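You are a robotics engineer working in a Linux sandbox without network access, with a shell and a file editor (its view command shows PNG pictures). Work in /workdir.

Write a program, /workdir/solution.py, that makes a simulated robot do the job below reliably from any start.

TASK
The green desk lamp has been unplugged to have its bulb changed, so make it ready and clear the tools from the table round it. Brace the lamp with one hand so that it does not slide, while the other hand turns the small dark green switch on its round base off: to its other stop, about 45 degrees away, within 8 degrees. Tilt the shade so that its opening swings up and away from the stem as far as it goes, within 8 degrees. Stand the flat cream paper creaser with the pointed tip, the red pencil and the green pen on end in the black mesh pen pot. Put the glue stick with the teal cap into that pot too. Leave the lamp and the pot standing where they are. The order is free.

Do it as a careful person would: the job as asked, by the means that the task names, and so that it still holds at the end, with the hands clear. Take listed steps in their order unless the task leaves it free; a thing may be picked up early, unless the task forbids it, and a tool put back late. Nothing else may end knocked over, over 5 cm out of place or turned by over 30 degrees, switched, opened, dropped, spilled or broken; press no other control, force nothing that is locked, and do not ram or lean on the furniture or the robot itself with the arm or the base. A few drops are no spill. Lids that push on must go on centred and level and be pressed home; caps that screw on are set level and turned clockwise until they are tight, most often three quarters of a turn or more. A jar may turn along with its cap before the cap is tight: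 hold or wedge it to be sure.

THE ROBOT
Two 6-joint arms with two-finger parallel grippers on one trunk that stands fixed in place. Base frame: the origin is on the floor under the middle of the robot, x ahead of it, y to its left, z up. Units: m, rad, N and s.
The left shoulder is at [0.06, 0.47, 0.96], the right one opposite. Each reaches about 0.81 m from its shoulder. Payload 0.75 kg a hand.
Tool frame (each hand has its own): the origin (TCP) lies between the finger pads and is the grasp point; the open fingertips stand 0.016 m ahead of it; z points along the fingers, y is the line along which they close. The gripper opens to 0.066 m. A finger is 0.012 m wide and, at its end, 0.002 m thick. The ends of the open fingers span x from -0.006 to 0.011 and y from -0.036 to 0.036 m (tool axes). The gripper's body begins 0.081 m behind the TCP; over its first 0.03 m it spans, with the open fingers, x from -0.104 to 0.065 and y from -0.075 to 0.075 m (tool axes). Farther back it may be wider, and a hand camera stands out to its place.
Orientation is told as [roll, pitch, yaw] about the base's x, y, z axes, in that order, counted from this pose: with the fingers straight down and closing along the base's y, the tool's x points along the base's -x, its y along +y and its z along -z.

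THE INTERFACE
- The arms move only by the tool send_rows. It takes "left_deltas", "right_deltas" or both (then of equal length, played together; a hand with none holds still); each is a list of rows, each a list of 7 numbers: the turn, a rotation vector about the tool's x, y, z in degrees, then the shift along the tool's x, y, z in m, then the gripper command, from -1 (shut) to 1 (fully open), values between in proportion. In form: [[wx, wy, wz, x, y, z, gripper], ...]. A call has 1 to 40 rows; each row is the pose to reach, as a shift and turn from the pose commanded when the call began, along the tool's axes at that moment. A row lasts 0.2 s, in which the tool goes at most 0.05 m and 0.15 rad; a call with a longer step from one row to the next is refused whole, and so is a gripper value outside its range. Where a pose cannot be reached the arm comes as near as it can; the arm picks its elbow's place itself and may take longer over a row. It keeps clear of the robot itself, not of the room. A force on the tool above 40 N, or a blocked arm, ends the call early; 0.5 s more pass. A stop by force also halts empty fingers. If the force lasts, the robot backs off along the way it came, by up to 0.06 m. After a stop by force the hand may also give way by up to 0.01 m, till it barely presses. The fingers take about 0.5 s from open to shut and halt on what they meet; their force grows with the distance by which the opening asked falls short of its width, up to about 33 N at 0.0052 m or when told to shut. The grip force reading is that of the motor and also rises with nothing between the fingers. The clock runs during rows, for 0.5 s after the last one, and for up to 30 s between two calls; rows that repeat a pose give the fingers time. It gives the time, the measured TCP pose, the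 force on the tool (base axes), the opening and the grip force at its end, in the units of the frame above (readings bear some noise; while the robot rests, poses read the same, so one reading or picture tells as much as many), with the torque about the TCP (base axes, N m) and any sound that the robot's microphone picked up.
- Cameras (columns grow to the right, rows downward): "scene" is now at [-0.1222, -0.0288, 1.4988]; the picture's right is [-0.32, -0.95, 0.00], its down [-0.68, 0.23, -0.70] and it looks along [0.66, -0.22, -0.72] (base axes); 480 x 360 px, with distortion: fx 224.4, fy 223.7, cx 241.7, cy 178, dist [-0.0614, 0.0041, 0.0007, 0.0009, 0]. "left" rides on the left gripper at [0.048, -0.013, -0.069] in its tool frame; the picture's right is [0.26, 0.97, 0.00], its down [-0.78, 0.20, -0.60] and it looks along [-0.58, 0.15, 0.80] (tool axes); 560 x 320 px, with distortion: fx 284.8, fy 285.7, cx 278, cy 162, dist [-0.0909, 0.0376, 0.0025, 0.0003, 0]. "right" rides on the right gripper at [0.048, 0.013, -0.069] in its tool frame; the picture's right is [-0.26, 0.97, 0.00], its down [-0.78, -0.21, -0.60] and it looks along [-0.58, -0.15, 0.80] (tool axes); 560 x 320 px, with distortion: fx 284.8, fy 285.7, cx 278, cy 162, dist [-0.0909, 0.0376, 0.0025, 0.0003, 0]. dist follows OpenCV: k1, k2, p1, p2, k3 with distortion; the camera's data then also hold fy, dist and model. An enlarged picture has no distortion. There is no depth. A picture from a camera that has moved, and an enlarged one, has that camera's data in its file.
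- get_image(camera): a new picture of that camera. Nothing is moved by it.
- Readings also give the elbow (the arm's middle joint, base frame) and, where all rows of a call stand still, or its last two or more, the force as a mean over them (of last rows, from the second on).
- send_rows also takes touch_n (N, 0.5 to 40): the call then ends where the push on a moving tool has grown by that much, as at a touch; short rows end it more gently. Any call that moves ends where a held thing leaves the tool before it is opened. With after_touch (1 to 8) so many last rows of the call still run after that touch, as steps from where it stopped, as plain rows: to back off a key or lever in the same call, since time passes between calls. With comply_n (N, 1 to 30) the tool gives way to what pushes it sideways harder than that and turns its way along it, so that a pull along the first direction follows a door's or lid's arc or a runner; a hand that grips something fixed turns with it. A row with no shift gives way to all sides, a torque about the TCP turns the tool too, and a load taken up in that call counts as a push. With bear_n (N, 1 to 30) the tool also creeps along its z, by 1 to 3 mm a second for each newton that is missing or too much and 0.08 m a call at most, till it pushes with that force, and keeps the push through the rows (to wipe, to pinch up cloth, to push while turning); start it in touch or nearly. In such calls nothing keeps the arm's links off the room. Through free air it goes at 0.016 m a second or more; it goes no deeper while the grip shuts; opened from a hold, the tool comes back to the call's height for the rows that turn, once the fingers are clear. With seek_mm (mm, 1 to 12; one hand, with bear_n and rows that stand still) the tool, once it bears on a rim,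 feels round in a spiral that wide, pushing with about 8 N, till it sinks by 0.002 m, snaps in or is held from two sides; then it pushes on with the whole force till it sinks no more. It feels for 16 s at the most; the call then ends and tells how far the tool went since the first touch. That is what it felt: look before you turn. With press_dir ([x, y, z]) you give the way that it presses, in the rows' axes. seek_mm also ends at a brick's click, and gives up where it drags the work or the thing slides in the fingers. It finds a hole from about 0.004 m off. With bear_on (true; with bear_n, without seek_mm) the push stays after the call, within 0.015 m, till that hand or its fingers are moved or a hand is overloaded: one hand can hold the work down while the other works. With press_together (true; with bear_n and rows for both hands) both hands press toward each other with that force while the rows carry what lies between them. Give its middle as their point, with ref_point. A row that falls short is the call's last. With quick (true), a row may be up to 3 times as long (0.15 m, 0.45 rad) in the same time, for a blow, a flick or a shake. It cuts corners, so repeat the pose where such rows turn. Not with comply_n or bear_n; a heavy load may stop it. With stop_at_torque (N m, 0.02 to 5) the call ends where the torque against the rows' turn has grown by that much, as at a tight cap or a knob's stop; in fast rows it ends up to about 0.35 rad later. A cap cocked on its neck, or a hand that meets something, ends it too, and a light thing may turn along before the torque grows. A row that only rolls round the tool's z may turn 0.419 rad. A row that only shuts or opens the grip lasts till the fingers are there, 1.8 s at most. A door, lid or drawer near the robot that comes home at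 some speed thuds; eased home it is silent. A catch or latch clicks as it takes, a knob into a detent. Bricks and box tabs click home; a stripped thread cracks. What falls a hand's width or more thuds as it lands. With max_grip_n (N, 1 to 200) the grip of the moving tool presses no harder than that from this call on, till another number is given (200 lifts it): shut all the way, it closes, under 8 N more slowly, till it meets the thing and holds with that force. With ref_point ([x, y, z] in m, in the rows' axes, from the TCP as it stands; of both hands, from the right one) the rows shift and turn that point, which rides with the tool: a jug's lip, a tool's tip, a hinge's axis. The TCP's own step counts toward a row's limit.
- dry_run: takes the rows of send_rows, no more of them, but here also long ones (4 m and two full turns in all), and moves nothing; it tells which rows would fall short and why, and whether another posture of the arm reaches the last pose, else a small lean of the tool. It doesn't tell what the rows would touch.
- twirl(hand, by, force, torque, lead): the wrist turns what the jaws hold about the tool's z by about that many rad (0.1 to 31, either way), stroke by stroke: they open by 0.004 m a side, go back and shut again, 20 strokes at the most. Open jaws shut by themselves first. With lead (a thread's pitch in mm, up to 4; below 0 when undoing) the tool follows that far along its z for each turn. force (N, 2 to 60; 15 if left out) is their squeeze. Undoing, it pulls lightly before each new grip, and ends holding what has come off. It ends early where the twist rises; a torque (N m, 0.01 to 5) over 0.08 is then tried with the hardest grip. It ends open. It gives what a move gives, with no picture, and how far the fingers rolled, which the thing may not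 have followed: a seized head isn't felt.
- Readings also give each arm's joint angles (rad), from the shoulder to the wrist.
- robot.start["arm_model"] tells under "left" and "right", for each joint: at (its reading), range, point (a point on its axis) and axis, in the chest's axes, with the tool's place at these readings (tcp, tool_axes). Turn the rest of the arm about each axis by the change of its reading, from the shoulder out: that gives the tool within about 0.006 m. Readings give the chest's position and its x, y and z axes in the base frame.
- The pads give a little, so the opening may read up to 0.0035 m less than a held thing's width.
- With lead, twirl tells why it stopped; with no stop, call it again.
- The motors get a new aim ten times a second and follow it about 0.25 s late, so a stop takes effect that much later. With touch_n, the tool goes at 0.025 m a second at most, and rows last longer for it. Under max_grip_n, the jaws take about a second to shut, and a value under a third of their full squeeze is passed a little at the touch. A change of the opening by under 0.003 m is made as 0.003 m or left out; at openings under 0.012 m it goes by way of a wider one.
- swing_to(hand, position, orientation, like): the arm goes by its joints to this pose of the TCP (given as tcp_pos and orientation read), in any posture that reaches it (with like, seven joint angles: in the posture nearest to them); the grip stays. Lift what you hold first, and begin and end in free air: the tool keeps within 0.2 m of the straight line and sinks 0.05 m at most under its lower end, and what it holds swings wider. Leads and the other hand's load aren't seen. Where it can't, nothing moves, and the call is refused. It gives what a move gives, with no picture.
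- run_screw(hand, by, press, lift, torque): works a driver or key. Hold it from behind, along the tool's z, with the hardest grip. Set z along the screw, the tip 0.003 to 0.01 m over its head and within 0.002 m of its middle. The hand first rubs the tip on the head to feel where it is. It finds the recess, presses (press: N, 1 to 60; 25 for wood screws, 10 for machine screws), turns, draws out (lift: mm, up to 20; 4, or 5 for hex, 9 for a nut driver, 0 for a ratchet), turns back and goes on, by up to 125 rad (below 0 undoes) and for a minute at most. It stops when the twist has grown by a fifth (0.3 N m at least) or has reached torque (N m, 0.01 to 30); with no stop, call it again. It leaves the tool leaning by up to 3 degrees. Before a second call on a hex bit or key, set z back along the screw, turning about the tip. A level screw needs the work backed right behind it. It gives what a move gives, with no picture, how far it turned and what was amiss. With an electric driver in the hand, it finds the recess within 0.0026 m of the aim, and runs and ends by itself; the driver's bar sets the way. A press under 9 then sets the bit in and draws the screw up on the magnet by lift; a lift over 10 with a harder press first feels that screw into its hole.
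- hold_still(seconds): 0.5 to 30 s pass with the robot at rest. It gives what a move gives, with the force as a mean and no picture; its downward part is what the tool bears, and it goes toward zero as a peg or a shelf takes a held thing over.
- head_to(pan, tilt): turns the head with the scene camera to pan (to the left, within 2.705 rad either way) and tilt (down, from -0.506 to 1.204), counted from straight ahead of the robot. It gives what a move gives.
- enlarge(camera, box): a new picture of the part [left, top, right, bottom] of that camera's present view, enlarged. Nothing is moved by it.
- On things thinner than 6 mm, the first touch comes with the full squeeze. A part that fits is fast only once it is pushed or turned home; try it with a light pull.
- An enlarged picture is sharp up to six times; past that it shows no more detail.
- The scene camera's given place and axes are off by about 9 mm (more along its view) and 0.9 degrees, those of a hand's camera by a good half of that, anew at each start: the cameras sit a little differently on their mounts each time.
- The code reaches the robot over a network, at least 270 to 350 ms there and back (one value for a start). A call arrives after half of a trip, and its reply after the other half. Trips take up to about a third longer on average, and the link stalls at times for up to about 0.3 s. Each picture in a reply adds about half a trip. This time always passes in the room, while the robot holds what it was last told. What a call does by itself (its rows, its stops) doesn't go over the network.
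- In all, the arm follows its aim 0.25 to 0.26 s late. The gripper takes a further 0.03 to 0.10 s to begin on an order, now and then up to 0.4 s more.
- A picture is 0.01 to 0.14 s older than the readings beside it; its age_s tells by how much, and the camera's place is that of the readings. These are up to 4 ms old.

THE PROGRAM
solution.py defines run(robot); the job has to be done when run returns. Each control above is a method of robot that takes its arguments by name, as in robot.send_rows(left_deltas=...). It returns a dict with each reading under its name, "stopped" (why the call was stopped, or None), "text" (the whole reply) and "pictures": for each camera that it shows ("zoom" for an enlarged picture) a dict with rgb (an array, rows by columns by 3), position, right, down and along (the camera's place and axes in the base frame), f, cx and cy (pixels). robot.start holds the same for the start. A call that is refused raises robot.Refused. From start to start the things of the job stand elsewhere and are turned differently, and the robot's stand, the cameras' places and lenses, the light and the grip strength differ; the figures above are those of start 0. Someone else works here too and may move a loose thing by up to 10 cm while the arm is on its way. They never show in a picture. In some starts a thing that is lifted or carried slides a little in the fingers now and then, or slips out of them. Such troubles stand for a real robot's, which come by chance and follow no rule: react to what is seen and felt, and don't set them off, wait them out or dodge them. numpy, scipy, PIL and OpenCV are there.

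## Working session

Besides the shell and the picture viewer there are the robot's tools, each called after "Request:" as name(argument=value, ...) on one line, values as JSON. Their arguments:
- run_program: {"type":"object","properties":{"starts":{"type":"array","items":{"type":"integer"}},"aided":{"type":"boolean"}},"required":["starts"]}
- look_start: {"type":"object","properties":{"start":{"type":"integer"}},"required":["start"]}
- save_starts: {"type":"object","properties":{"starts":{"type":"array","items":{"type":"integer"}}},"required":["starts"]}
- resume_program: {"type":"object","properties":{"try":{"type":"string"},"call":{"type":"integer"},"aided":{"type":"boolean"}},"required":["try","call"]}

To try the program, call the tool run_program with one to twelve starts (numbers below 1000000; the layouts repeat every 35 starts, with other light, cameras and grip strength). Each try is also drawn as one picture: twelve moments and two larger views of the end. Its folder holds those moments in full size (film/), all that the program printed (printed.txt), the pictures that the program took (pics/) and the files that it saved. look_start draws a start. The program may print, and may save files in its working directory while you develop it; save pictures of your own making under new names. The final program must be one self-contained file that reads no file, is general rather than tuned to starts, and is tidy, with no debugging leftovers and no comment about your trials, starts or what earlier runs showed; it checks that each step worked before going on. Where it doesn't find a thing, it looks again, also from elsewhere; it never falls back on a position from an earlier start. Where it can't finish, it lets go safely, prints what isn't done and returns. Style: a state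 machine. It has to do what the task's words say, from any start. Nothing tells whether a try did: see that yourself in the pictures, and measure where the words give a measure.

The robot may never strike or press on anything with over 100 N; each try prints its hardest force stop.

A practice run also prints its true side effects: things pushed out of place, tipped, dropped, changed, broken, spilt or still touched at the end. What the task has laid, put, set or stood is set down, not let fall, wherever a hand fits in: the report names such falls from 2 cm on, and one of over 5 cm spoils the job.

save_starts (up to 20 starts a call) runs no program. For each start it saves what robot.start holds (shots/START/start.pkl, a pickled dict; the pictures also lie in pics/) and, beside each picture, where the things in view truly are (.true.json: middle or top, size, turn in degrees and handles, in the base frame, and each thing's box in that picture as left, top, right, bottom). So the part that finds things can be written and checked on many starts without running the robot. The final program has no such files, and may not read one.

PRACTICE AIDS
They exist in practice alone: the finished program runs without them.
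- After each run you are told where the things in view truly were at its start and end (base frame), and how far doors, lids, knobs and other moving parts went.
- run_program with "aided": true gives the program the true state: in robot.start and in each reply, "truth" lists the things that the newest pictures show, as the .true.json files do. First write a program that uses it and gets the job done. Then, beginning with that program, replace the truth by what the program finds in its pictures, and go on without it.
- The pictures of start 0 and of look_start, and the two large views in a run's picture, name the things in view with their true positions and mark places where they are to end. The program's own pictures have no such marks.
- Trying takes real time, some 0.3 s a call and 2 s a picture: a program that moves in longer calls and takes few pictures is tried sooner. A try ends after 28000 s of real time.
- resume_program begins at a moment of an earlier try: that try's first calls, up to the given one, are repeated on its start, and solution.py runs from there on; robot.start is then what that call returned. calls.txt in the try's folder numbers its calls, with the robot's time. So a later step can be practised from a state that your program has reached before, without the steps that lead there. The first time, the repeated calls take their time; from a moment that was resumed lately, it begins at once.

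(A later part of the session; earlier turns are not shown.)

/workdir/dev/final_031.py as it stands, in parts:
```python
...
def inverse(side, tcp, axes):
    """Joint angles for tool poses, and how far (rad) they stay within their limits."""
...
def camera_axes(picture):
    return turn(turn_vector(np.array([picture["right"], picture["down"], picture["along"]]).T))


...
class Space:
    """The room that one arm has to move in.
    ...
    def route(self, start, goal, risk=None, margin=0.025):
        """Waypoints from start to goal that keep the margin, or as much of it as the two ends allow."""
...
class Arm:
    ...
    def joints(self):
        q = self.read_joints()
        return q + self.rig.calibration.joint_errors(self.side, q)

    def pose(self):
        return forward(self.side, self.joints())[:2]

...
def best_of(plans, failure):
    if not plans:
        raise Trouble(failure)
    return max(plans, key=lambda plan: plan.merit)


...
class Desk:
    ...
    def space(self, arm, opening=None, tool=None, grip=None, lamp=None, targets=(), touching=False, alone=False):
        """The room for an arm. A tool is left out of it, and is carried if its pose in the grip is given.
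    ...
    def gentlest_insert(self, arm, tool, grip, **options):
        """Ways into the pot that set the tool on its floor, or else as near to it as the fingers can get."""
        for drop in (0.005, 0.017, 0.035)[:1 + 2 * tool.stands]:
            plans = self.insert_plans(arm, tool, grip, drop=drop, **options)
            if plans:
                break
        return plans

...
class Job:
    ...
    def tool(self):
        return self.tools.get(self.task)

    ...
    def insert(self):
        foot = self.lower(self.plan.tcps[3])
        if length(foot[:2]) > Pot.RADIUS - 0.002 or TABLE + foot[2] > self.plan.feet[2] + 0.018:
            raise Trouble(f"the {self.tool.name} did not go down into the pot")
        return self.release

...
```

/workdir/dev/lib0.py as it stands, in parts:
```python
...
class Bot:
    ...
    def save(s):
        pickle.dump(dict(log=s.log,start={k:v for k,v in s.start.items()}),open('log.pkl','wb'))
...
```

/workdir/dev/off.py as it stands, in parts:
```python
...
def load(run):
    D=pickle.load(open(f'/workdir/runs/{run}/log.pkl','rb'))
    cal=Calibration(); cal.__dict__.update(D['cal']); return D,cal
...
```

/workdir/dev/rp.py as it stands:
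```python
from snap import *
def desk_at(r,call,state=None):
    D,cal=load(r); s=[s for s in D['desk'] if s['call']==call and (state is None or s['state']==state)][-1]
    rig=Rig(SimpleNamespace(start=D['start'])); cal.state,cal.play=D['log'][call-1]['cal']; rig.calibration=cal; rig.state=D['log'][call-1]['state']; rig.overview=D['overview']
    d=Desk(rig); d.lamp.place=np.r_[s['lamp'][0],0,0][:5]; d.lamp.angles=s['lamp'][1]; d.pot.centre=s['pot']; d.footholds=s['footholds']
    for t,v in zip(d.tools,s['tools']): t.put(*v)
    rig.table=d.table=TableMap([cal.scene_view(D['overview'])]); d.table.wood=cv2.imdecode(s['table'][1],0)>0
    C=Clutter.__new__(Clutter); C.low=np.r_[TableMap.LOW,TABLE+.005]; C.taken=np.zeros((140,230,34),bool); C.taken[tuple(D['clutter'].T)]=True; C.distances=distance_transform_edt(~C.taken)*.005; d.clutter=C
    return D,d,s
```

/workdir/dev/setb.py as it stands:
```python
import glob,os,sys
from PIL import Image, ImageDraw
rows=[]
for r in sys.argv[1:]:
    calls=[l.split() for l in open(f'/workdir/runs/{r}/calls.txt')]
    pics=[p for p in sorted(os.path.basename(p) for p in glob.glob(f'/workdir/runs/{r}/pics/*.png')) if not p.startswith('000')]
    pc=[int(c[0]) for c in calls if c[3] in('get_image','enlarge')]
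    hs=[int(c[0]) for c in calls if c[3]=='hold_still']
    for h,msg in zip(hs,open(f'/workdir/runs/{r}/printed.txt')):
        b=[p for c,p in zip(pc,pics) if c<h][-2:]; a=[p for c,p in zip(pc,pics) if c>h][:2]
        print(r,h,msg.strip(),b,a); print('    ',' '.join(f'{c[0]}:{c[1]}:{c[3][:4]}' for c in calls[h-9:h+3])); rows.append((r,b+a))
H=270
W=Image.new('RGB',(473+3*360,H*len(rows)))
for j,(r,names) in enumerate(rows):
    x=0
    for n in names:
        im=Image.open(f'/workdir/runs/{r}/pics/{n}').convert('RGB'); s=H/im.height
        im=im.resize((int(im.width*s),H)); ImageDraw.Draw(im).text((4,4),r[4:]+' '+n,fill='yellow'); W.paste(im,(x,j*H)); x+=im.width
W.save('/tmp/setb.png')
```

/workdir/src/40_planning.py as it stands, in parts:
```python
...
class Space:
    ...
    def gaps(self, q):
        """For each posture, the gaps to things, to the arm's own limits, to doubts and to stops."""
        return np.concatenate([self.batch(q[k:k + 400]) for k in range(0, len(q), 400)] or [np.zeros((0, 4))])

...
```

View /tmp/setb.png

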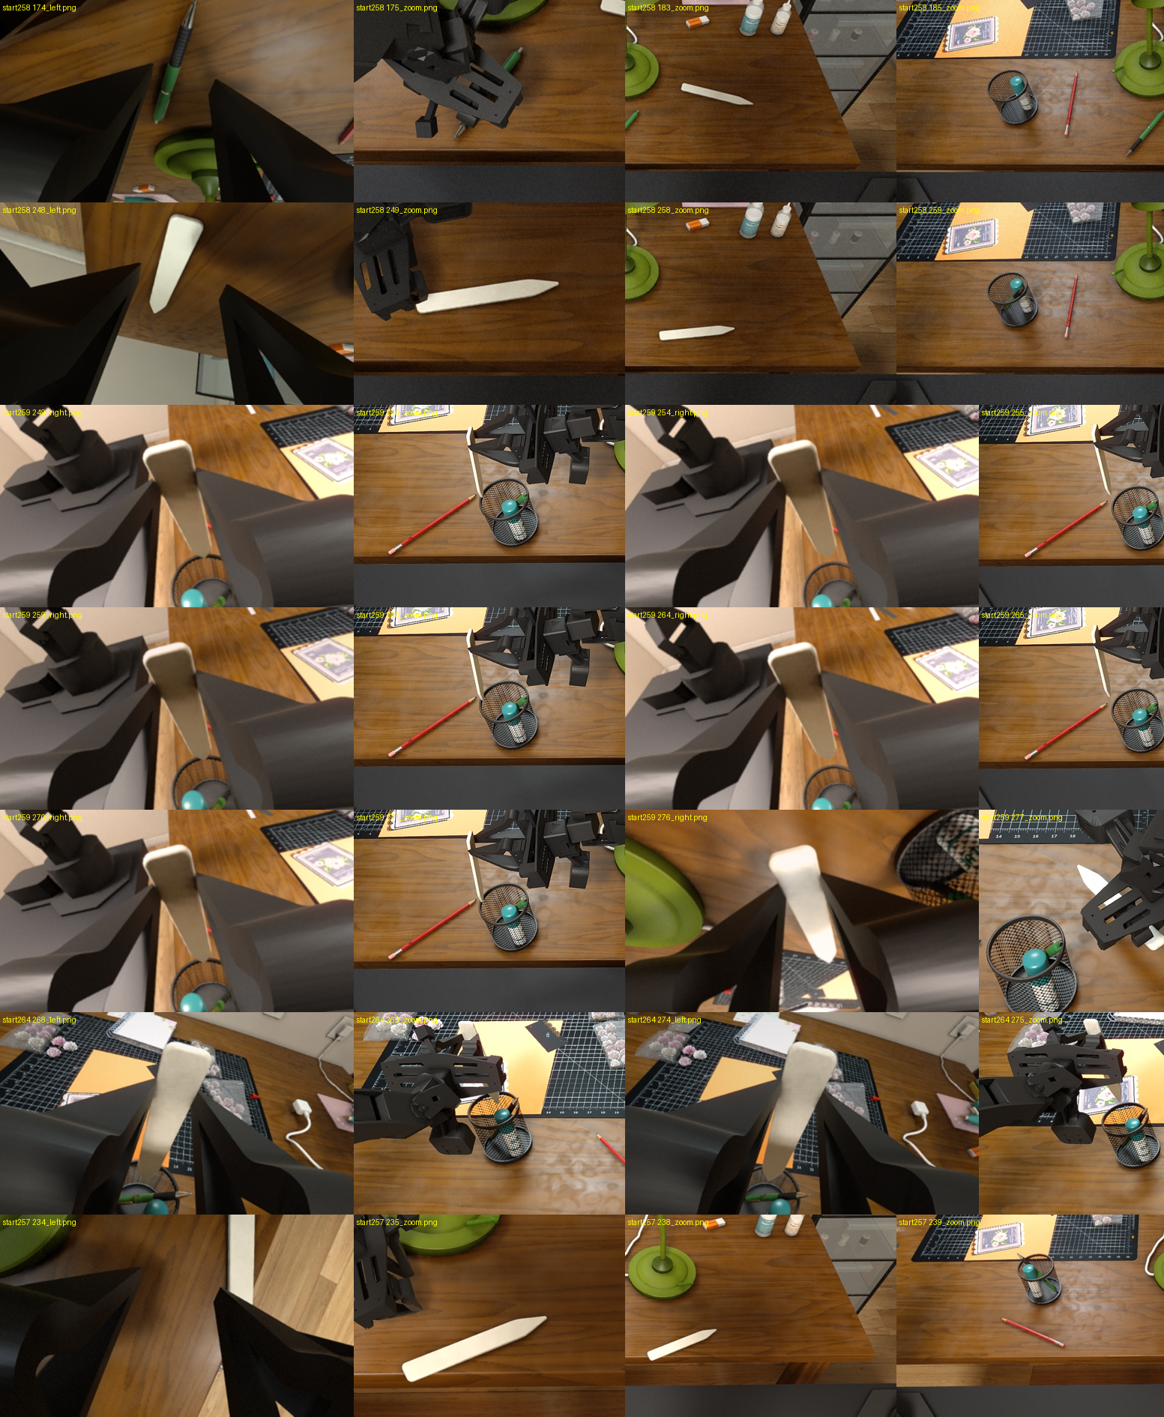

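Request:
run_program(starts=[304,305,306,307,308,309,310,311,312,313,314])

```text
start 304: the program ran to its end; ended at 817 s after 276 calls; force stops 0; side effects: none; picture: runs/038_start304/film.png
truly, at the start (base frame, m): green desk lamp middle [0.573, -0.056, 0.943], turned 162.0 degrees; lamp switch middle [0.642, -0.066, 0.793], turned to 45.0 degrees (shut 0.0, open 45.0); lamp shade middle [0.566, -0.01, 1.063], turned to 1.7 degrees (shut -35.0, open 20.0); bone folder middle [0.447, -0.293, 0.752], turned -140.0 degrees; pen pot middle [0.366, 0.233, 0.799], turned 170.0 degrees; pencil middle [0.354, 0.133, 0.754], turned -173.0 degrees; pen middle [0.36, 0.029, 0.755], turned -82.0 degrees; glue stick middle [0.384, -0.107, 0.798], turned -16.0 degrees
truly, at the end (base frame, m): green desk lamp middle [0.568, -0.057, 0.939], turned 159.0 degrees; lamp switch middle [0.647, -0.06, 0.782], turned to -0.0 degrees (shut 0.0, open 45.0); lamp shade middle [0.574, 0.012, 1.095], turned to -34.4 degrees (shut -35.0, open 20.0); bone folder middle [0.383, 0.233, 0.828], turned 140.0 degrees; pen pot middle [0.366, 0.233, 0.799], turned 170.0 degrees; pencil middle [0.366, 0.207, 0.831], turned -144.0 degrees; pen middle [0.367, 0.223, 0.813], turned 44.0 degrees; glue stick middle [0.347, 0.233, 0.802], turned -51.0 degrees
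truly, parts that move: lamp switch turns from 0 (shut) to 45 (open) degrees: 45 at the start, 0 to 45 on the way, -0 at the end; lamp shade turns from -35 (shut) to 20 (open) degrees: 1.7 at the start, -35 to 2.6 on the way, -34.4 at the end; glue gun trigger slides from 0 (shut) to 12 (open) mm: -0 at the start, -0 to -0 on the way, -0 at the end; glue gun switch slides from 0 (shut) to 7 (open) mm: 0 at the start, 0 to 0 on the way, 0 at the end
Setback in take: the left arm was stopped: stopped in row 12 (left hand): the held thing left the tool; the commanded pose is now the measured one.
The job is done.

start 305: the program ran to its end; ended at 849 s after 309 calls; force stops 0; side effects: none; picture: runs/038_start305/film.png
truly, at the start (base frame, m): green desk lamp middle [0.53, -0.063, 0.939], turned -90.0 degrees; lamp shade middle [0.492, -0.083, 1.063], turned to 0.0 degrees (shut -35.0, open 20.0); bone folder middle [0.49, -0.293, 0.752], turned -103.0 degrees; pen pot middle [0.442, 0.28, 0.799], turned -65.0 degrees; pencil middle [0.318, 0.27, 0.754], turned -57.0 degrees; pen middle [0.343, 0.1, 0.755], turned 46.0 degrees; glue stick middle [0.34, -0.107, 0.798], turned 171.0 degrees
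truly, at the end (base frame, m): green desk lamp middle [0.53, -0.065, 0.939], turned -91.0 degrees; lamp shade middle [0.463, -0.083, 1.094], turned to -33.6 degrees (shut -35.0, open 20.0); bone folder middle [0.449, 0.297, 0.831], turned 17.0 degrees; pen pot middle [0.442, 0.28, 0.799], turned -66.0 degrees; pencil middle [0.423, 0.266, 0.832], turned 39.0 degrees; pen middle [0.446, 0.277, 0.813], turned -64.0 degrees; glue stick middle [0.464, 0.279, 0.803], turned -53.0 degrees
truly, parts that move: lamp shade turns from -35 (shut) to 20 (open) degrees: 0 at the start, -35 to 0.6 on the way, -33.6 at the end; lamp switch turns from 0 (shut) to 45 (open) degrees: 45 at the start, 0 to 45 on the way, -0 at the end; glue gun trigger slides from 0 (shut) to 12 (open) mm: -0 at the start, -0 to -0 on the way, -0 at the end
Setback in aim: the left arm was stopped: stopped in row 23 (left hand): the held thing left the tool; the commanded pose is now the measured one.
Setback in reach: the paper creaser is not where it was.
Setback in take: the left arm was stopped: stopped in row 10 (left hand): the held thing left the tool; the commanded pose is now the measured one.
The job is done.

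start 306: the program ran to its end; ended at 761 s after 269 calls; force stops 0; side effects: none; picture: runs/038_start306/film.png
truly, at the start (base frame, m): green desk lamp middle [0.567, -0.13, 0.939], turned 16.0 degrees; lamp switch middle [0.506, -0.166, 0.79], turned to 45.0 degrees (shut 0.0, open 45.0); lamp shade middle [0.597, -0.161, 1.063], turned to 0.1 degrees (shut -35.0, open 20.0); bone folder middle [0.506, -0.337, 0.752], turned 18.0 degrees; pen pot middle [0.531, 0.043, 0.799], turned -18.0 degrees; pencil middle [0.388, 0.251, 0.754], turned 98.0 degrees; pen middle [0.373, -0.06, 0.755], turned -35.0 degrees; glue stick middle [0.375, -0.175, 0.798], turned 180.0 degrees
truly, at the end (base frame, m): green desk lamp middle [0.568, -0.13, 0.939], turned 20.0 degrees; lamp switch middle [0.507, -0.18, 0.782], turned to -0.0 degrees (shut 0.0, open 45.0); lamp shade middle [0.609, -0.186, 1.095], turned to -34.7 degrees (shut -35.0, open 20.0); bone folder middle [0.521, 0.044, 0.827], turned 4.0 degrees; pen pot middle [0.531, 0.043, 0.799], turned -18.0 degrees; pencil middle [0.55, 0.042, 0.826], turned 139.0 degrees; pen middle [0.519, 0.034, 0.814], turned 104.0 degrees; glue stick middle [0.542, 0.024, 0.802], turned -60.0 degrees
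truly, parts that move: lamp switch turns from 0 (shut) to 45 (open) degrees: 45 at the start, 0 to 45 on the way, -0 at the end; lamp shade turns from -35 (shut) to 20 (open) degrees: 0.1 at the start, -35 to 0.7 on the way, -34.7 at the end; glue gun switch slides from 0 (shut) to 7 (open) mm: 0 at the start, 0 to 0 on the way, 0 at the end; glue gun trigger slides from 0 (shut) to 12 (open) mm: -0 at the start, -0 to -0 on the way, -0 at the end
The job is done.

start 307: the program ran to its end; ended at 765 s after 265 calls; force stops 0; side effects: none; picture: runs/038_start307/film.png
truly, at the start (base frame, m): green desk lamp middle [0.534, -0.059, 0.939], turned -96.0 degrees; lamp shade middle [0.494, -0.075, 1.063], turned to 0.0 degrees (shut -35.0, open 20.0); bone folder middle [0.497, -0.311, 0.752], turned -107.0 degrees; pen pot middle [0.382, 0.305, 0.799], turned -95.0 degrees; pencil middle [0.449, 0.122, 0.754], turned 158.0 degrees; pen middle [0.314, -0.01, 0.755], turned -102.0 degrees; glue stick middle [0.404, -0.042, 0.798], turned -130.0 degrees
truly, at the end (base frame, m): green desk lamp middle [0.533, -0.059, 0.939], turned -96.0 degrees; lamp shade middle [0.465, -0.071, 1.095], turned to -34.8 degrees (shut -35.0, open 20.0); bone folder middle [0.398, 0.294, 0.839], turned 101.0 degrees; pen pot middle [0.382, 0.305, 0.799], turned -95.0 degrees; pencil middle [0.403, 0.309, 0.827], turned 147.0 degrees; pen middle [0.384, 0.299, 0.813], turned 61.0 degrees; glue stick middle [0.364, 0.306, 0.802], turned 140.0 degrees
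truly, parts that move: lamp shade turns from -35 (shut) to 20 (open) degrees: 0 at the start, -35 to 0.7 on the way, -34.8 at the end; lamp switch turns from 0 (shut) to 45 (open) degrees: 45 at the start, -0 to 45 on the way, -0 at the end; glue gun trigger slides from 0 (shut) to 12 (open) mm: -0 at the start, -0 to -0 on the way, -0 at the end
The job is done.

start 308: the program ran to its end; ended at 769 s after 267 calls; force stops 0; side effects: none; picture: runs/038_start308/film.png
truly, at the start (base frame, m): green desk lamp middle [0.53, -0.03, 0.939], turned -90.0 degrees; lamp switch middle [0.512, 0.039, 0.79], turned to 45.0 degrees (shut 0.0, open 45.0); lamp shade middle [0.492, -0.05, 1.063], turned to 0.1 degrees (shut -35.0, open 20.0); bone folder middle [0.449, -0.231, 0.752], turned 19.0 degrees; pen pot middle [0.454, 0.19, 0.799], turned -143.0 degrees; pencil middle [0.292, 0.314, 0.754], turned 89.0 degrees; pen middle [0.361, -0.003, 0.755], turned -41.0 degrees; glue stick middle [0.416, -0.128, 0.798], turned -160.0 degrees
truly, at the end (base frame, m): green desk lamp middle [0.528, -0.031, 0.939], turned -91.0 degrees; lamp switch middle [0.503, 0.045, 0.782], turned to -0.0 degrees (shut 0.0, open 45.0); lamp shade middle [0.461, -0.049, 1.095], turned to -34.3 degrees (shut -35.0, open 20.0); bone folder middle [0.436, 0.197, 0.826], turned -63.0 degrees; pen pot middle [0.454, 0.19, 0.799], turned -143.0 degrees; pencil middle [0.443, 0.175, 0.826], turned 21.0 degrees; pen middle [0.461, 0.19, 0.812], turned 136.0 degrees; glue stick middle [0.472, 0.202, 0.803], turned -105.0 degrees
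truly, parts that move: lamp switch turns from 0 (shut) to 45 (open) degrees: 45 at the start, 0 to 45 on the way, -0 at the end; lamp shade turns from -35 (shut) to 20 (open) degrees: 0.1 at the start, -34.7 to 0.5 on the way, -34.3 at the end; glue gun trigger slides from 0 (shut) to 12 (open) mm: -0 at the start, -0 to -0 on the way, -0 at the end
The job is done.

start 309: the program ran to its end; ended at 978 s after 343 calls; force stops 0; side effects: none; picture: runs/038_start309/film.png
truly, at the start (base frame, m): green desk lamp middle [0.53, -0.03, 0.939], turned -90.0 degrees; lamp shade middle [0.492, -0.05, 1.063], turned to 0.1 degrees (shut -35.0, open 20.0); bone folder middle [0.399, -0.245, 0.752], turned 165.0 degrees; pen pot middle [0.469, 0.26, 0.799], turned -57.0 degrees; pencil middle [0.344, 0.263, 0.754], turned -60.0 degrees; pen middle [0.34, -0.141, 0.755], turned 9.0 degrees; glue stick middle [0.449, -0.159, 0.798], turned 152.0 degrees
truly, at the end (base frame, m): green desk lamp middle [0.53, -0.032, 0.939], turned -91.0 degrees; lamp switch middle [0.506, 0.043, 0.782], turned to -0.0 degrees (shut 0.0, open 45.0); lamp shade middle [0.464, -0.05, 1.093], turned to -32.9 degrees (shut -35.0, open 20.0); bone folder middle [0.457, 0.254, 0.828], turned -17.0 degrees; pen pot middle [0.469, 0.26, 0.799], turned -57.0 degrees; pencil middle [0.481, 0.243, 0.827], turned 80.0 degrees; pen middle [0.475, 0.26, 0.812], turned -175.0 degrees; glue stick middle [0.47, 0.276, 0.802], turned 88.0 degrees
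truly, parts that move: lamp shade turns from -35 (shut) to 20 (open) degrees: 0.1 at the start, -33.5 to 0.7 on the way, -32.9 at the end; lamp switch turns from 0 (shut) to 45 (open) degrees: 45 at the start, 0 to 45 on the way, -0 at the end
Setback in take: the right arm was stopped: stopped in row 8 (right hand): the held thing left the tool; the commanded pose is now the measured one.
The job is done.

start 310: the program ran to its end; ended at 673 s after 234 calls; force stops 0; side effects: none; picture: runs/038_start310/film.png
truly, at the start (base frame, m): green desk lamp middle [0.468, -0.084, 0.939], turned 149.0 degrees; lamp switch middle [0.536, -0.104, 0.79], turned to 45.0 degrees (shut 0.0, open 45.0); lamp shade middle [0.47, -0.041, 1.063], turned to 0.1 degrees (shut -35.0, open 20.0); bone folder middle [0.3, -0.319, 0.752], turned -107.0 degrees; pen pot middle [0.38, 0.184, 0.799], turned -121.0 degrees; pencil middle [0.318, 0.311, 0.754], turned -179.0 degrees; pen middle [0.267, 0.111, 0.755], turned 81.0 degrees; glue stick middle [0.307, 0.002, 0.798], turned 50.0 degrees
truly, at the end (base frame, m): green desk lamp middle [0.468, -0.081, 0.939], turned 150.0 degrees; lamp switch middle [0.545, -0.097, 0.782], turned to -0.0 degrees (shut 0.0, open 45.0); lamp shade middle [0.485, -0.014, 1.095], turned to -34.7 degrees (shut -35.0, open 20.0); bone folder middle [0.381, 0.165, 0.834], turned -110.0 degrees; pen pot middle [0.38, 0.184, 0.799], turned -120.0 degrees; pencil middle [0.364, 0.17, 0.827], turned 86.0 degrees; pen middle [0.383, 0.16, 0.823], turned 105.0 degrees; glue stick middle [0.382, 0.208, 0.802], turned 164.0 degrees
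truly, parts that move: lamp switch turns from 0 (shut) to 45 (open) degrees: 45 at the start, 0 to 45 on the way, -0 at the end; lamp shade turns from -35 (shut) to 20 (open) degrees: 0.1 at the start, -35 to 0.7 on the way, -34.7 at the end; glue gun switch slides from 0 (shut) to 7 (open) mm: 0 at the start, 0 to 0 on the way, 0 at the end; glue gun trigger slides from 0 (shut) to 12 (open) mm: -0 at the start, -0 to -0 on the way, -0 at the end
The job is done.

start 311: the program ran to its end; ended at 929 s after 311 calls; force stops 0; side effects: none; picture: runs/038_start311/film.png
truly, at the start (base frame, m): green desk lamp middle [0.425, -0.015, 0.939], turned 179.0 degrees; lamp shade middle [0.406, 0.023, 1.063], turned to 0.1 degrees (shut -35.0, open 20.0); bone folder middle [0.293, -0.256, 0.752], turned 65.0 degrees; pen pot middle [0.463, 0.152, 0.799], turned 88.0 degrees; pencil middle [0.36, 0.238, 0.754], turned 62.0 degrees; pen middle [0.303, 0.115, 0.755], turned -160.0 degrees; glue stick middle [0.394, -0.216, 0.798], turned -139.0 degrees
truly, at the end (base frame, m): green desk lamp middle [0.424, -0.014, 0.939], turned 178.0 degrees; lamp switch middle [0.499, 0.009, 0.782], turned to -0.0 degrees (shut 0.0, open 45.0); lamp shade middle [0.407, 0.053, 1.095], turned to -34.6 degrees (shut -35.0, open 20.0); bone folder middle [0.448, 0.149, 0.83], turned -136.0 degrees; pen pot middle [0.463, 0.149, 0.799], turned 85.0 degrees; pencil middle [0.479, 0.142, 0.84], turned 53.0 degrees; pen middle [0.466, 0.143, 0.812], turned -46.0 degrees; glue stick middle [0.459, 0.126, 0.803], turned 87.0 degrees
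truly, parts that move: lamp shade turns from -35 (shut) to 20 (open) degrees: 0.1 at the start, -35 to 0.7 on the way, -34.6 at the end; lamp switch turns from 0 (shut) to 45 (open) degrees: 45 at the start, 0 to 45 on the way, -0 at the end
Setback in aim: there is no clear way for the arm.
Setback in aim: there is no clear way for the arm.
Setback in aim: there is no clear way for the arm.
The job is done.

start 312: the program ran to its end; ended at 801 s after 270 calls; force stops 0; side effects: none; picture: runs/038_start312/film.png
truly, at the start (base frame, m): green desk lamp middle [0.48, -0.03, 0.939], turned -90.0 degrees; lamp switch middle [0.462, 0.039, 0.79], turned to 45.0 degrees (shut 0.0, open 45.0); lamp shade middle [0.442, -0.05, 1.063], turned to 0.1 degrees (shut -35.0, open 20.0); bone folder middle [0.466, -0.234, 0.752], turned 102.0 degrees; pen pot middle [0.387, 0.228, 0.799], turned 81.0 degrees; pencil middle [0.396, 0.128, 0.754], turned 180.0 degrees; pen middle [0.309, -0.026, 0.755], turned -179.0 degrees; glue stick middle [0.259, -0.141, 0.798], turned -79.0 degrees
truly, at the end (base frame, m): green desk lamp middle [0.48, -0.031, 0.939], turned -91.0 degrees; lamp switch middle [0.455, 0.044, 0.782], turned to -0.0 degrees (shut 0.0, open 45.0); lamp shade middle [0.413, -0.049, 1.095], turned to -34.4 degrees (shut -35.0, open 20.0); bone folder middle [0.374, 0.225, 0.827], turned 38.0 degrees; pen pot middle [0.387, 0.228, 0.799], turned 81.0 degrees; pencil middle [0.396, 0.253, 0.831], turned 17.0 degrees; pen middle [0.376, 0.222, 0.815], turned -119.0 degrees; glue stick middle [0.397, 0.211, 0.802], turned 11.0 degrees
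truly, parts that move: lamp switch turns from 0 (shut) to 45 (open) degrees: 45 at the start, -0 to 45 on the way, -0 at the end; lamp shade turns from -35 (shut) to 20 (open) degrees: 0.1 at the start, -35 to 0.7 on the way, -34.4 at the end
Setback in take: the fingers missed the paper creaser.
The job is done.

start 313: the program ran to its end; ended at 700 s after 260 calls; force stops 0; side effects: none; picture: runs/038_start313/film.png
truly, at the start (base frame, m): green desk lamp middle [0.51, -0.012, 0.941], turned 112.0 degrees; lamp switch middle [0.549, -0.071, 0.791], turned to 45.0 degrees (shut 0.0, open 45.0); lamp shade middle [0.539, 0.021, 1.063], turned to 1.0 degrees (shut -35.0, open 20.0); bone folder middle [0.44, -0.277, 0.752], turned -86.0 degrees; pen pot middle [0.472, 0.212, 0.799], turned -164.0 degrees; pencil middle [0.379, 0.371, 0.754], turned -15.0 degrees; pen middle [0.31, 0.074, 0.755], turned -93.0 degrees; glue stick middle [0.329, -0.03, 0.798], turned -19.0 degrees
truly, at the end (base frame, m): green desk lamp middle [0.508, -0.012, 0.941], turned 113.0 degrees; lamp switch middle [0.558, -0.072, 0.783], turned to -0.0 degrees (shut 0.0, open 45.0); lamp shade middle [0.565, 0.034, 1.096], turned to -34.7 degrees (shut -35.0, open 20.0); bone folder middle [0.454, 0.208, 0.831], turned 76.0 degrees; pen pot middle [0.472, 0.212, 0.799], turned -164.0 degrees; pencil middle [0.491, 0.196, 0.83], turned 85.0 degrees; pen middle [0.465, 0.209, 0.812], turned 52.0 degrees; glue stick middle [0.474, 0.192, 0.803], turned -51.0 degrees
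truly, parts that move: lamp switch turns from 0 (shut) to 45 (open) degrees: 45 at the start, 0 to 45 on the way, -0 at the end; lamp shade turns from -35 (shut) to 20 (open) degrees: 1 at the start, -35 to 2.4 on the way, -34.7 at the end; glue gun trigger slides from 0 (shut) to 12 (open) mm: -0 at the start, -0 to -0 on the way, -0 at the end
The job is done.

start 314: the program ran to its end; ended at 880 s after 310 calls; force stops 0; side effects: none; picture: runs/038_start314/film.png
truly, at the start (base frame, m): green desk lamp middle [0.58, -0.03, 0.939], turned -90.0 degrees; lamp shade middle [0.542, -0.05, 1.063], turned to 0.1 degrees (shut -35.0, open 20.0); bone folder middle [0.516, -0.316, 0.752], turned -160.0 degrees; pen pot middle [0.484, 0.215, 0.799], turned 113.0 degrees; pencil middle [0.396, 0.22, 0.754], turned -91.0 degrees; pen middle [0.386, -0.035, 0.755], turned 43.0 degrees; glue stick middle [0.401, -0.147, 0.798], turned 135.0 degrees
truly, at the end (base frame, m): green desk lamp middle [0.58, -0.031, 0.939], turned -91.0 degrees; lamp switch middle [0.556, 0.044, 0.782], turned to -0.0 degrees (shut 0.0, open 45.0); lamp shade middle [0.514, -0.049, 1.094], turned to -33.4 degrees (shut -35.0, open 20.0); bone folder middle [0.47, 0.206, 0.839], turned -95.0 degrees; pen pot middle [0.484, 0.215, 0.799], turned 113.0 degrees; pencil middle [0.462, 0.219, 0.828], turned 39.0 degrees; pen middle [0.489, 0.212, 0.812], turned 129.0 degrees; glue stick middle [0.503, 0.226, 0.802], turned -17.0 degrees
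truly, parts that move: lamp shade turns from -35 (shut) to 20 (open) degrees: 0.1 at the start, -35 to 0.9 on the way, -33.4 at the end; lamp switch turns from 0 (shut) to 45 (open) degrees: 45 at the start, -0 to 45 on the way, -0 at the end
The job is done.
```

```bash
cd /workdir && python dev/setb.py 038_start311 038_start305 038_start304 038_start309 038_start312 | cut -c1-190; python -c "
from PIL import Image
im=Image.open('/tmp/setb.png'); im.resize((im.width*3//4,im.height*3//4)).save('/tmp/setb.png')"; cat src/*.py dev/rec.py > solution.py
```

```text
038_start311 171 Setback in aim: there is no clear way for the arm. ['205_left.png', '206_zoom.png'] ['212_left.png', '213_zoom.png']
     163:501.6:enla 164:505.2:send 165:507.1:send 166:509.8:send 167:511.6:send 168:514.9:send 169:515.3:get_ 170:516.3:enla 171:527.3:hold 172:536.1:hold 173:545.4:hold 174:551.8:send
038_start311 172 Setback in aim: there is no clear way for the arm. ['205_left.png', '206_zoom.png'] ['212_left.png', '213_zoom.png']
     164:505.2:send 165:507.1:send 166:509.8:send 167:511.6:send 168:514.9:send 169:515.3:get_ 170:516.3:enla 171:527.3:hold 172:536.1:hold 173:545.4:hold 174:551.8:send 175:552.2:get_
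038_start311 173 Setback in aim: there is no clear way for the arm. ['205_left.png', '206_zoom.png'] ['212_left.png', '213_zoom.png']
     165:507.1:send 166:509.8:send 167:511.6:send 168:514.9:send 169:515.3:get_ 170:516.3:enla 171:527.3:hold 172:536.1:hold 173:545.4:hold 174:551.8:send 175:552.2:get_ 176:553.1:enla
038_start305 154 Setback in aim: the left arm was stopped: stopped in row 23 (left hand): the held thing left the tool; the commanded pose is now the measured one. ['183_left.png', '184_zoom
     146:423.3:send 147:425.7:send 148:427.5:send 149:429.8:send 150:432.6:send 151:432.9:get_ 152:433.8:enla 153:443.0:send 154:444.9:hold 155:451.5:send 156:452.6:swin 157:452.9:enla
038_start305 199 Setback in reach: the paper creaser is not where it was. ['234_right.png', '235_zoom.png'] ['238_zoom.png', '239_zoom.png']
     191:538.7:enla 192:539.2:enla 193:539.9:enla 194:541.7:enla 195:552.7:send 196:558.7:send 197:559.0:get_ 198:560.0:enla 199:562.3:hold 200:568.4:send 201:568.7:enla 202:569.1:enla
038_start305 270 Setback in take: the left arm was stopped: stopped in row 10 (left hand): the held thing left the tool; the commanded pose is now the measured one. ['304_left.png', '305_zoo
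     262:737.6:get_ 263:738.5:enla 264:742.3:send 265:744.1:send 266:747.1:send 267:748.9:send 268:750.8:send 269:754.1:send 270:755.9:hold 271:761.3:send 272:762.4:swin 273:762.7:enla
038_start304 235 Setback in take: the left arm was stopped: stopped in row 12 (left hand): the held thing left the tool; the commanded pose is now the measured one. ['269_left.png', '270_zoo
     227:699.2:send 228:700.3:send 229:700.7:get_ 230:701.7:enla 231:705.1:send 232:707.8:send 233:709.9:send 234:713.8:send 235:715.6:hold 236:724.6:send 237:726.1:send 238:727.2:swin
038_start309 244 Setback in take: the right arm was stopped: stopped in row 8 (right hand): the held thing left the tool; the commanded pose is now the measured one. ['274_right.png', '275_z
     236:697.0:enla 237:700.3:send 238:702.2:send 239:704.0:send 240:705.8:send 241:708.3:send 242:710.1:send 243:713.0:send 244:714.8:hold 245:723.2:send 246:724.3:swin 247:724.6:enla
038_start312 176 Setback in take: the fingers missed the paper creaser. ['208_right.png', '209_zoom.png'] ['216_zoom.png', '217_zoom.png']
     168:485.4:enla 169:506.1:send 170:512.0:send 171:512.4:get_ 172:513.4:enla 173:516.6:send 174:519.2:send 175:521.0:send 176:522.9:hold 177:526.0:send 178:531.8:send 179:532.2:enla
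```

View /tmp/setb.png

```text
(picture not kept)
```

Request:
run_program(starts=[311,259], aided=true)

```text
start 311: the program ran to its end; ended at 892 s after 307 calls; force stops 0; side effects: none; picture: runs/039_start311/film.png
truly, at the start (base frame, m): green desk lamp middle [0.425, -0.015, 0.939], turned 179.0 degrees; lamp shade middle [0.406, 0.023, 1.063], turned to 0.1 degrees (shut -35.0, open 20.0); bone folder middle [0.293, -0.256, 0.752], turned 65.0 degrees; pen pot middle [0.463, 0.152, 0.799], turned 88.0 degrees; pencil middle [0.36, 0.238, 0.754], turned 62.0 degrees; pen middle [0.303, 0.115, 0.755], turned -160.0 degrees; glue stick middle [0.394, -0.216, 0.798], turned -139.0 degrees
truly, at the end (base frame, m): green desk lamp middle [0.425, -0.013, 0.939], turned 177.0 degrees; lamp switch middle [0.501, 0.009, 0.782], turned to -0.0 degrees (shut 0.0, open 45.0); lamp shade middle [0.409, 0.055, 1.095], turned to -34.7 degrees (shut -35.0, open 20.0); bone folder middle [0.447, 0.151, 0.83], turned -130.0 degrees; pen pot middle [0.463, 0.152, 0.799], turned 88.0 degrees; pencil middle [0.49, 0.142, 0.834], turned -80.0 degrees; pen middle [0.469, 0.149, 0.813], turned -49.0 degrees; glue stick middle [0.461, 0.13, 0.803], turned 121.0 degrees
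truly, parts that move: lamp shade turns from -35 (shut) to 20 (open) degrees: 0.1 at the start, -35 to 0.7 on the way, -34.7 at the end; lamp switch turns from 0 (shut) to 45 (open) degrees: 45 at the start, 0 to 45 on the way, -0 at the end
Setback in take: the fingers missed the pen.
The job is done.

start 259: the program ran to its end; ended at 791 s after 269 calls; force stops 0; side effects: none; picture: runs/039_start259/film.png
truly, at the start (base frame, m): green desk lamp middle [0.464, -0.076, 0.939], turned 6.0 degrees; lamp switch middle [0.397, -0.101, 0.79], turned to 45.0 degrees (shut 0.0, open 45.0); lamp shade middle [0.488, -0.112, 1.063], turned to 0.1 degrees (shut -35.0, open 20.0); bone folder middle [0.49, -0.281, 0.752], turned 103.0 degrees; pen pot middle [0.286, 0.188, 0.799], turned -155.0 degrees; pencil middle [0.294, 0.338, 0.754], turned -46.0 degrees; pen middle [0.295, -0.031, 0.755], turned -64.0 degrees; glue stick middle [0.325, -0.273, 0.798], turned -144.0 degrees
truly, at the end (base frame, m): green desk lamp middle [0.464, -0.076, 0.939], turned 7.0 degrees; lamp switch middle [0.393, -0.112, 0.782], turned to -0.0 degrees (shut 0.0, open 45.0); lamp shade middle [0.491, -0.14, 1.095], turned to -34.7 degrees (shut -35.0, open 20.0); bone folder middle [0.296, 0.197, 0.828], turned -177.0 degrees; pen pot middle [0.286, 0.188, 0.799], turned -155.0 degrees; pencil middle [0.269, 0.203, 0.828], turned -94.0 degrees; pen middle [0.283, 0.182, 0.812], turned 44.0 degrees; glue stick middle [0.291, 0.165, 0.802], turned 15.0 degrees
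truly, parts that move: lamp switch turns from 0 (shut) to 45 (open) degrees: 45 at the start, 0 to 45 on the way, -0 at the end; lamp shade turns from -35 (shut) to 20 (open) degrees: 0.1 at the start, -35 to 0.8 on the way, -34.7 at the end; glue gun switch slides from 0 (shut) to 7 (open) mm: 0 at the start, 0 to 0 on the way, 0 at the end; glue gun trigger slides from 0 (shut) to 12 (open) mm: -0 at the start, -0 to -0 on the way, -0 at the end
The job is done.
```

```bash
cd /workdir && cp dev/final_035.py solution.py && md5sum solution.py && cat src/*.py | md5sum; grep -e '== ' -e '!!' -e ' grasp ' -e ' insert ' -e ' lift ' runs/039_start311/notes.txt | sed 's/  */ /g' | awk '/reach pen /{p=1} /reach paper/{p=0} p' | cut -c1-120; echo; awk '/== aim paper/{p=1} /== release/{p=0} p' runs/039_start259/notes.txt | sed 's/  */ /g' | cut -c1-160
```

```text
d3a1c49cf1b94fb6d24189e73e58f406  solution.py
d3a1c49cf1b94fb6d24189e73e58f406  -
#167 == reach pen t503 cpu103 mb345
#167 grasp l az21 t15 4.93 [-31,0,21]
#171 == take pen t519 cpu107 mb345
#175 !! the fingers missed the pen
#175 == recover pen t530 cpu107 mb345
#176 == review pen t532 cpu107 mb345
#181 == choose pen t543 cpu109 mb345
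#181 == reach pen t543 cpu109 mb345
#181 grasp l az24 t15 5.21 [-41,0,24]
#186 == take pen t564 cpu113 mb345
#191 lift [0,0,60]
#194 == aim pen t580 cpu114 mb345
#194 insert l az-62 t67 2.71 [-9,16,9] [ 0.138 -0.08 0.987]
#198 == enter pen t598 cpu119 mb345
#202 == insert pen t606 cpu121 mb345
#205 == release pen t613 cpu123 mb345
#208 == check_pot pen t625 cpu123 mb345
#216 == choose pen t637 cpu128 mb345

#210 == aim paper creaser t614 cpu125 mb349
#210 insert r az105 t90 1.47 [-9,16,9] [0. 0. 1.]
#212 r [280,190,1030] miss [-1,0,2] F1 n7
#213 look -1 False [0,0,0]
#214 grip paper creaser c0.03 s1.32 [275,204,966] [ 0. -0.01 -1. ] [0,2,3,1,0,0,-1,0] T[278,204,964] y-50 t90
#214 pot True [287,187,750] [0.3 1. ] T[286,188,799] y-155 t0
#214 == enter paper creaser t633 cpu130 mb358
#215 r [281,189,1015] miss [0,0,-3] F6 n9
#216 r [281,189,1016] miss [-1,0,-1] F4 n2
#217 r [280,189,1015] miss [-1,0,-3] F4 n2
#218 r [280,189,1017] miss [-1,0,-1] F3 n2
#219 r [280,189,985] miss [-1,0,1] F5 n9
#220 look -1 False [0,0,0]
#221 grip paper creaser c0.03 s1.26 [275,200,923] [-0. -0.01 -1. ] [-2,2,-1,0,0,-1,1,0] T[276,203,919] y-104 t90
#221 pot True [287,187,750] [0.305 1. ] T[286,188,799] y-155 t0
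#221 foot [-10,16,87] dev [-1,0,1] gap [12]
#221 == insert paper creaser t646 cpu132 mb358
#222 r [281,189,908] miss [0,0,0] F9 n9
#223 look -1 False [0,0,0]
#224 grip paper creaser c-0.06 s1.16 [277,201,843] [-0. -0. -1.] [1,1,-1,0,0,-1,3,1] T[278,204,843] y-125 t90
#224 pot True [286,187,750] [0.366 0.77 ] T[286,188,799] y-155 t0
#224 foot [-9,15,9] dev [0,0,0] gap [13]
```

```bash
cd /workdir/dev && cat ../runs/038_start311/pics/205_left.json | head -c 900; echo; cat > u6.py <<'E'
from rp import *
import json, importlib.util
spec=importlib.util.spec_from_file_location('old','/workdir/dev/final_031.py'); old=importlib.util.module_from_spec(spec); spec.loader.exec_module(old)
def oldspace(sp):
    w=np.zeros(len(sp.carried),bool); w[sp.working]=True
    return old.Space(sp.side,sp.carried,sp.obstacles,sp.targets,sp.doubts,w)
def load_pic(run,name):
    p=json.load(open(f'/workdir/runs/{run}/pics/{name}.json')); p={k:(np.array(v) if isinstance(v,list) else v) for k,v in p.items()}
    p['rgb']=cv2.imread(f'/workdir/runs/{run}/pics/{name}.png')[...,::-1].copy(); return p
def set_arm(d,arm,p,opening):
    pos,ax=d.rig.calibration.mount[arm.side]; A=camera_axes(p)@ax.T; q=inverse(arm.side,p['position']-A@pos,A)[0]
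    d.rig.state=dict(d.rig.state); d.rig.state[arm.name+'_joint angles']=list(np.insert(q,2,0)); d.rig.state[arm.name+'_opening']=opening
if __name__=='__main__':
    D,d,s=desk_at('039_start311',171,'take'); arm=d.rig.arms['left']; grip=s['grasp'][1]; tool=d.tools[1]; tool.place='hand'
    set_arm(d,arm,load_pic('038_start311','205_left'),0.008); print(arm.pose()[0],arm.joints())
    plan=best_of(d.gentlest_insert(arm,tool,grip,finely=True),''); sp=d.space(arm,None,tool,grip)
    print(plan.q[0],sp.gaps(np.array([arm.joints(),plan.q[0]]))*1000)
    for S in (oldspace(sp),sp):
        t=time.process_time()
        try: print(len(S.route(arm.joints(),plan.q[0])),time.process_time()-t)
        except Exception as e: print(e,time.process_time()-t)
E
python u6.py
```

```text
{"position": [0.2149, 0.0619, 0.8793], "right": [-0.553, 0.8262, -0.1085], "down": [0.4618, 0.4122, 0.7853], "along": [0.6935, 0.3842, -0.6094], "f": 284.8, "cx": 278.0, "cy": 162.0, "fy": 285.7, "dist": [-0.0909, 0.0376, 0.0025, 0.0003, 0], "model": "radial", "age_s": 0.048}
[0.274 0.102 0.829] [ 1.168  0.441  1.788 -0.335  0.921  1.756]
[0.293 0.56  1.424 1.126 1.584 1.027] [[  50.13   204.217    3.009 1000.   ]
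 [  33.944  132.754   34.042 1000.   ]]
6 2.350360287
there is no clear way for the arm 6.816048782
```

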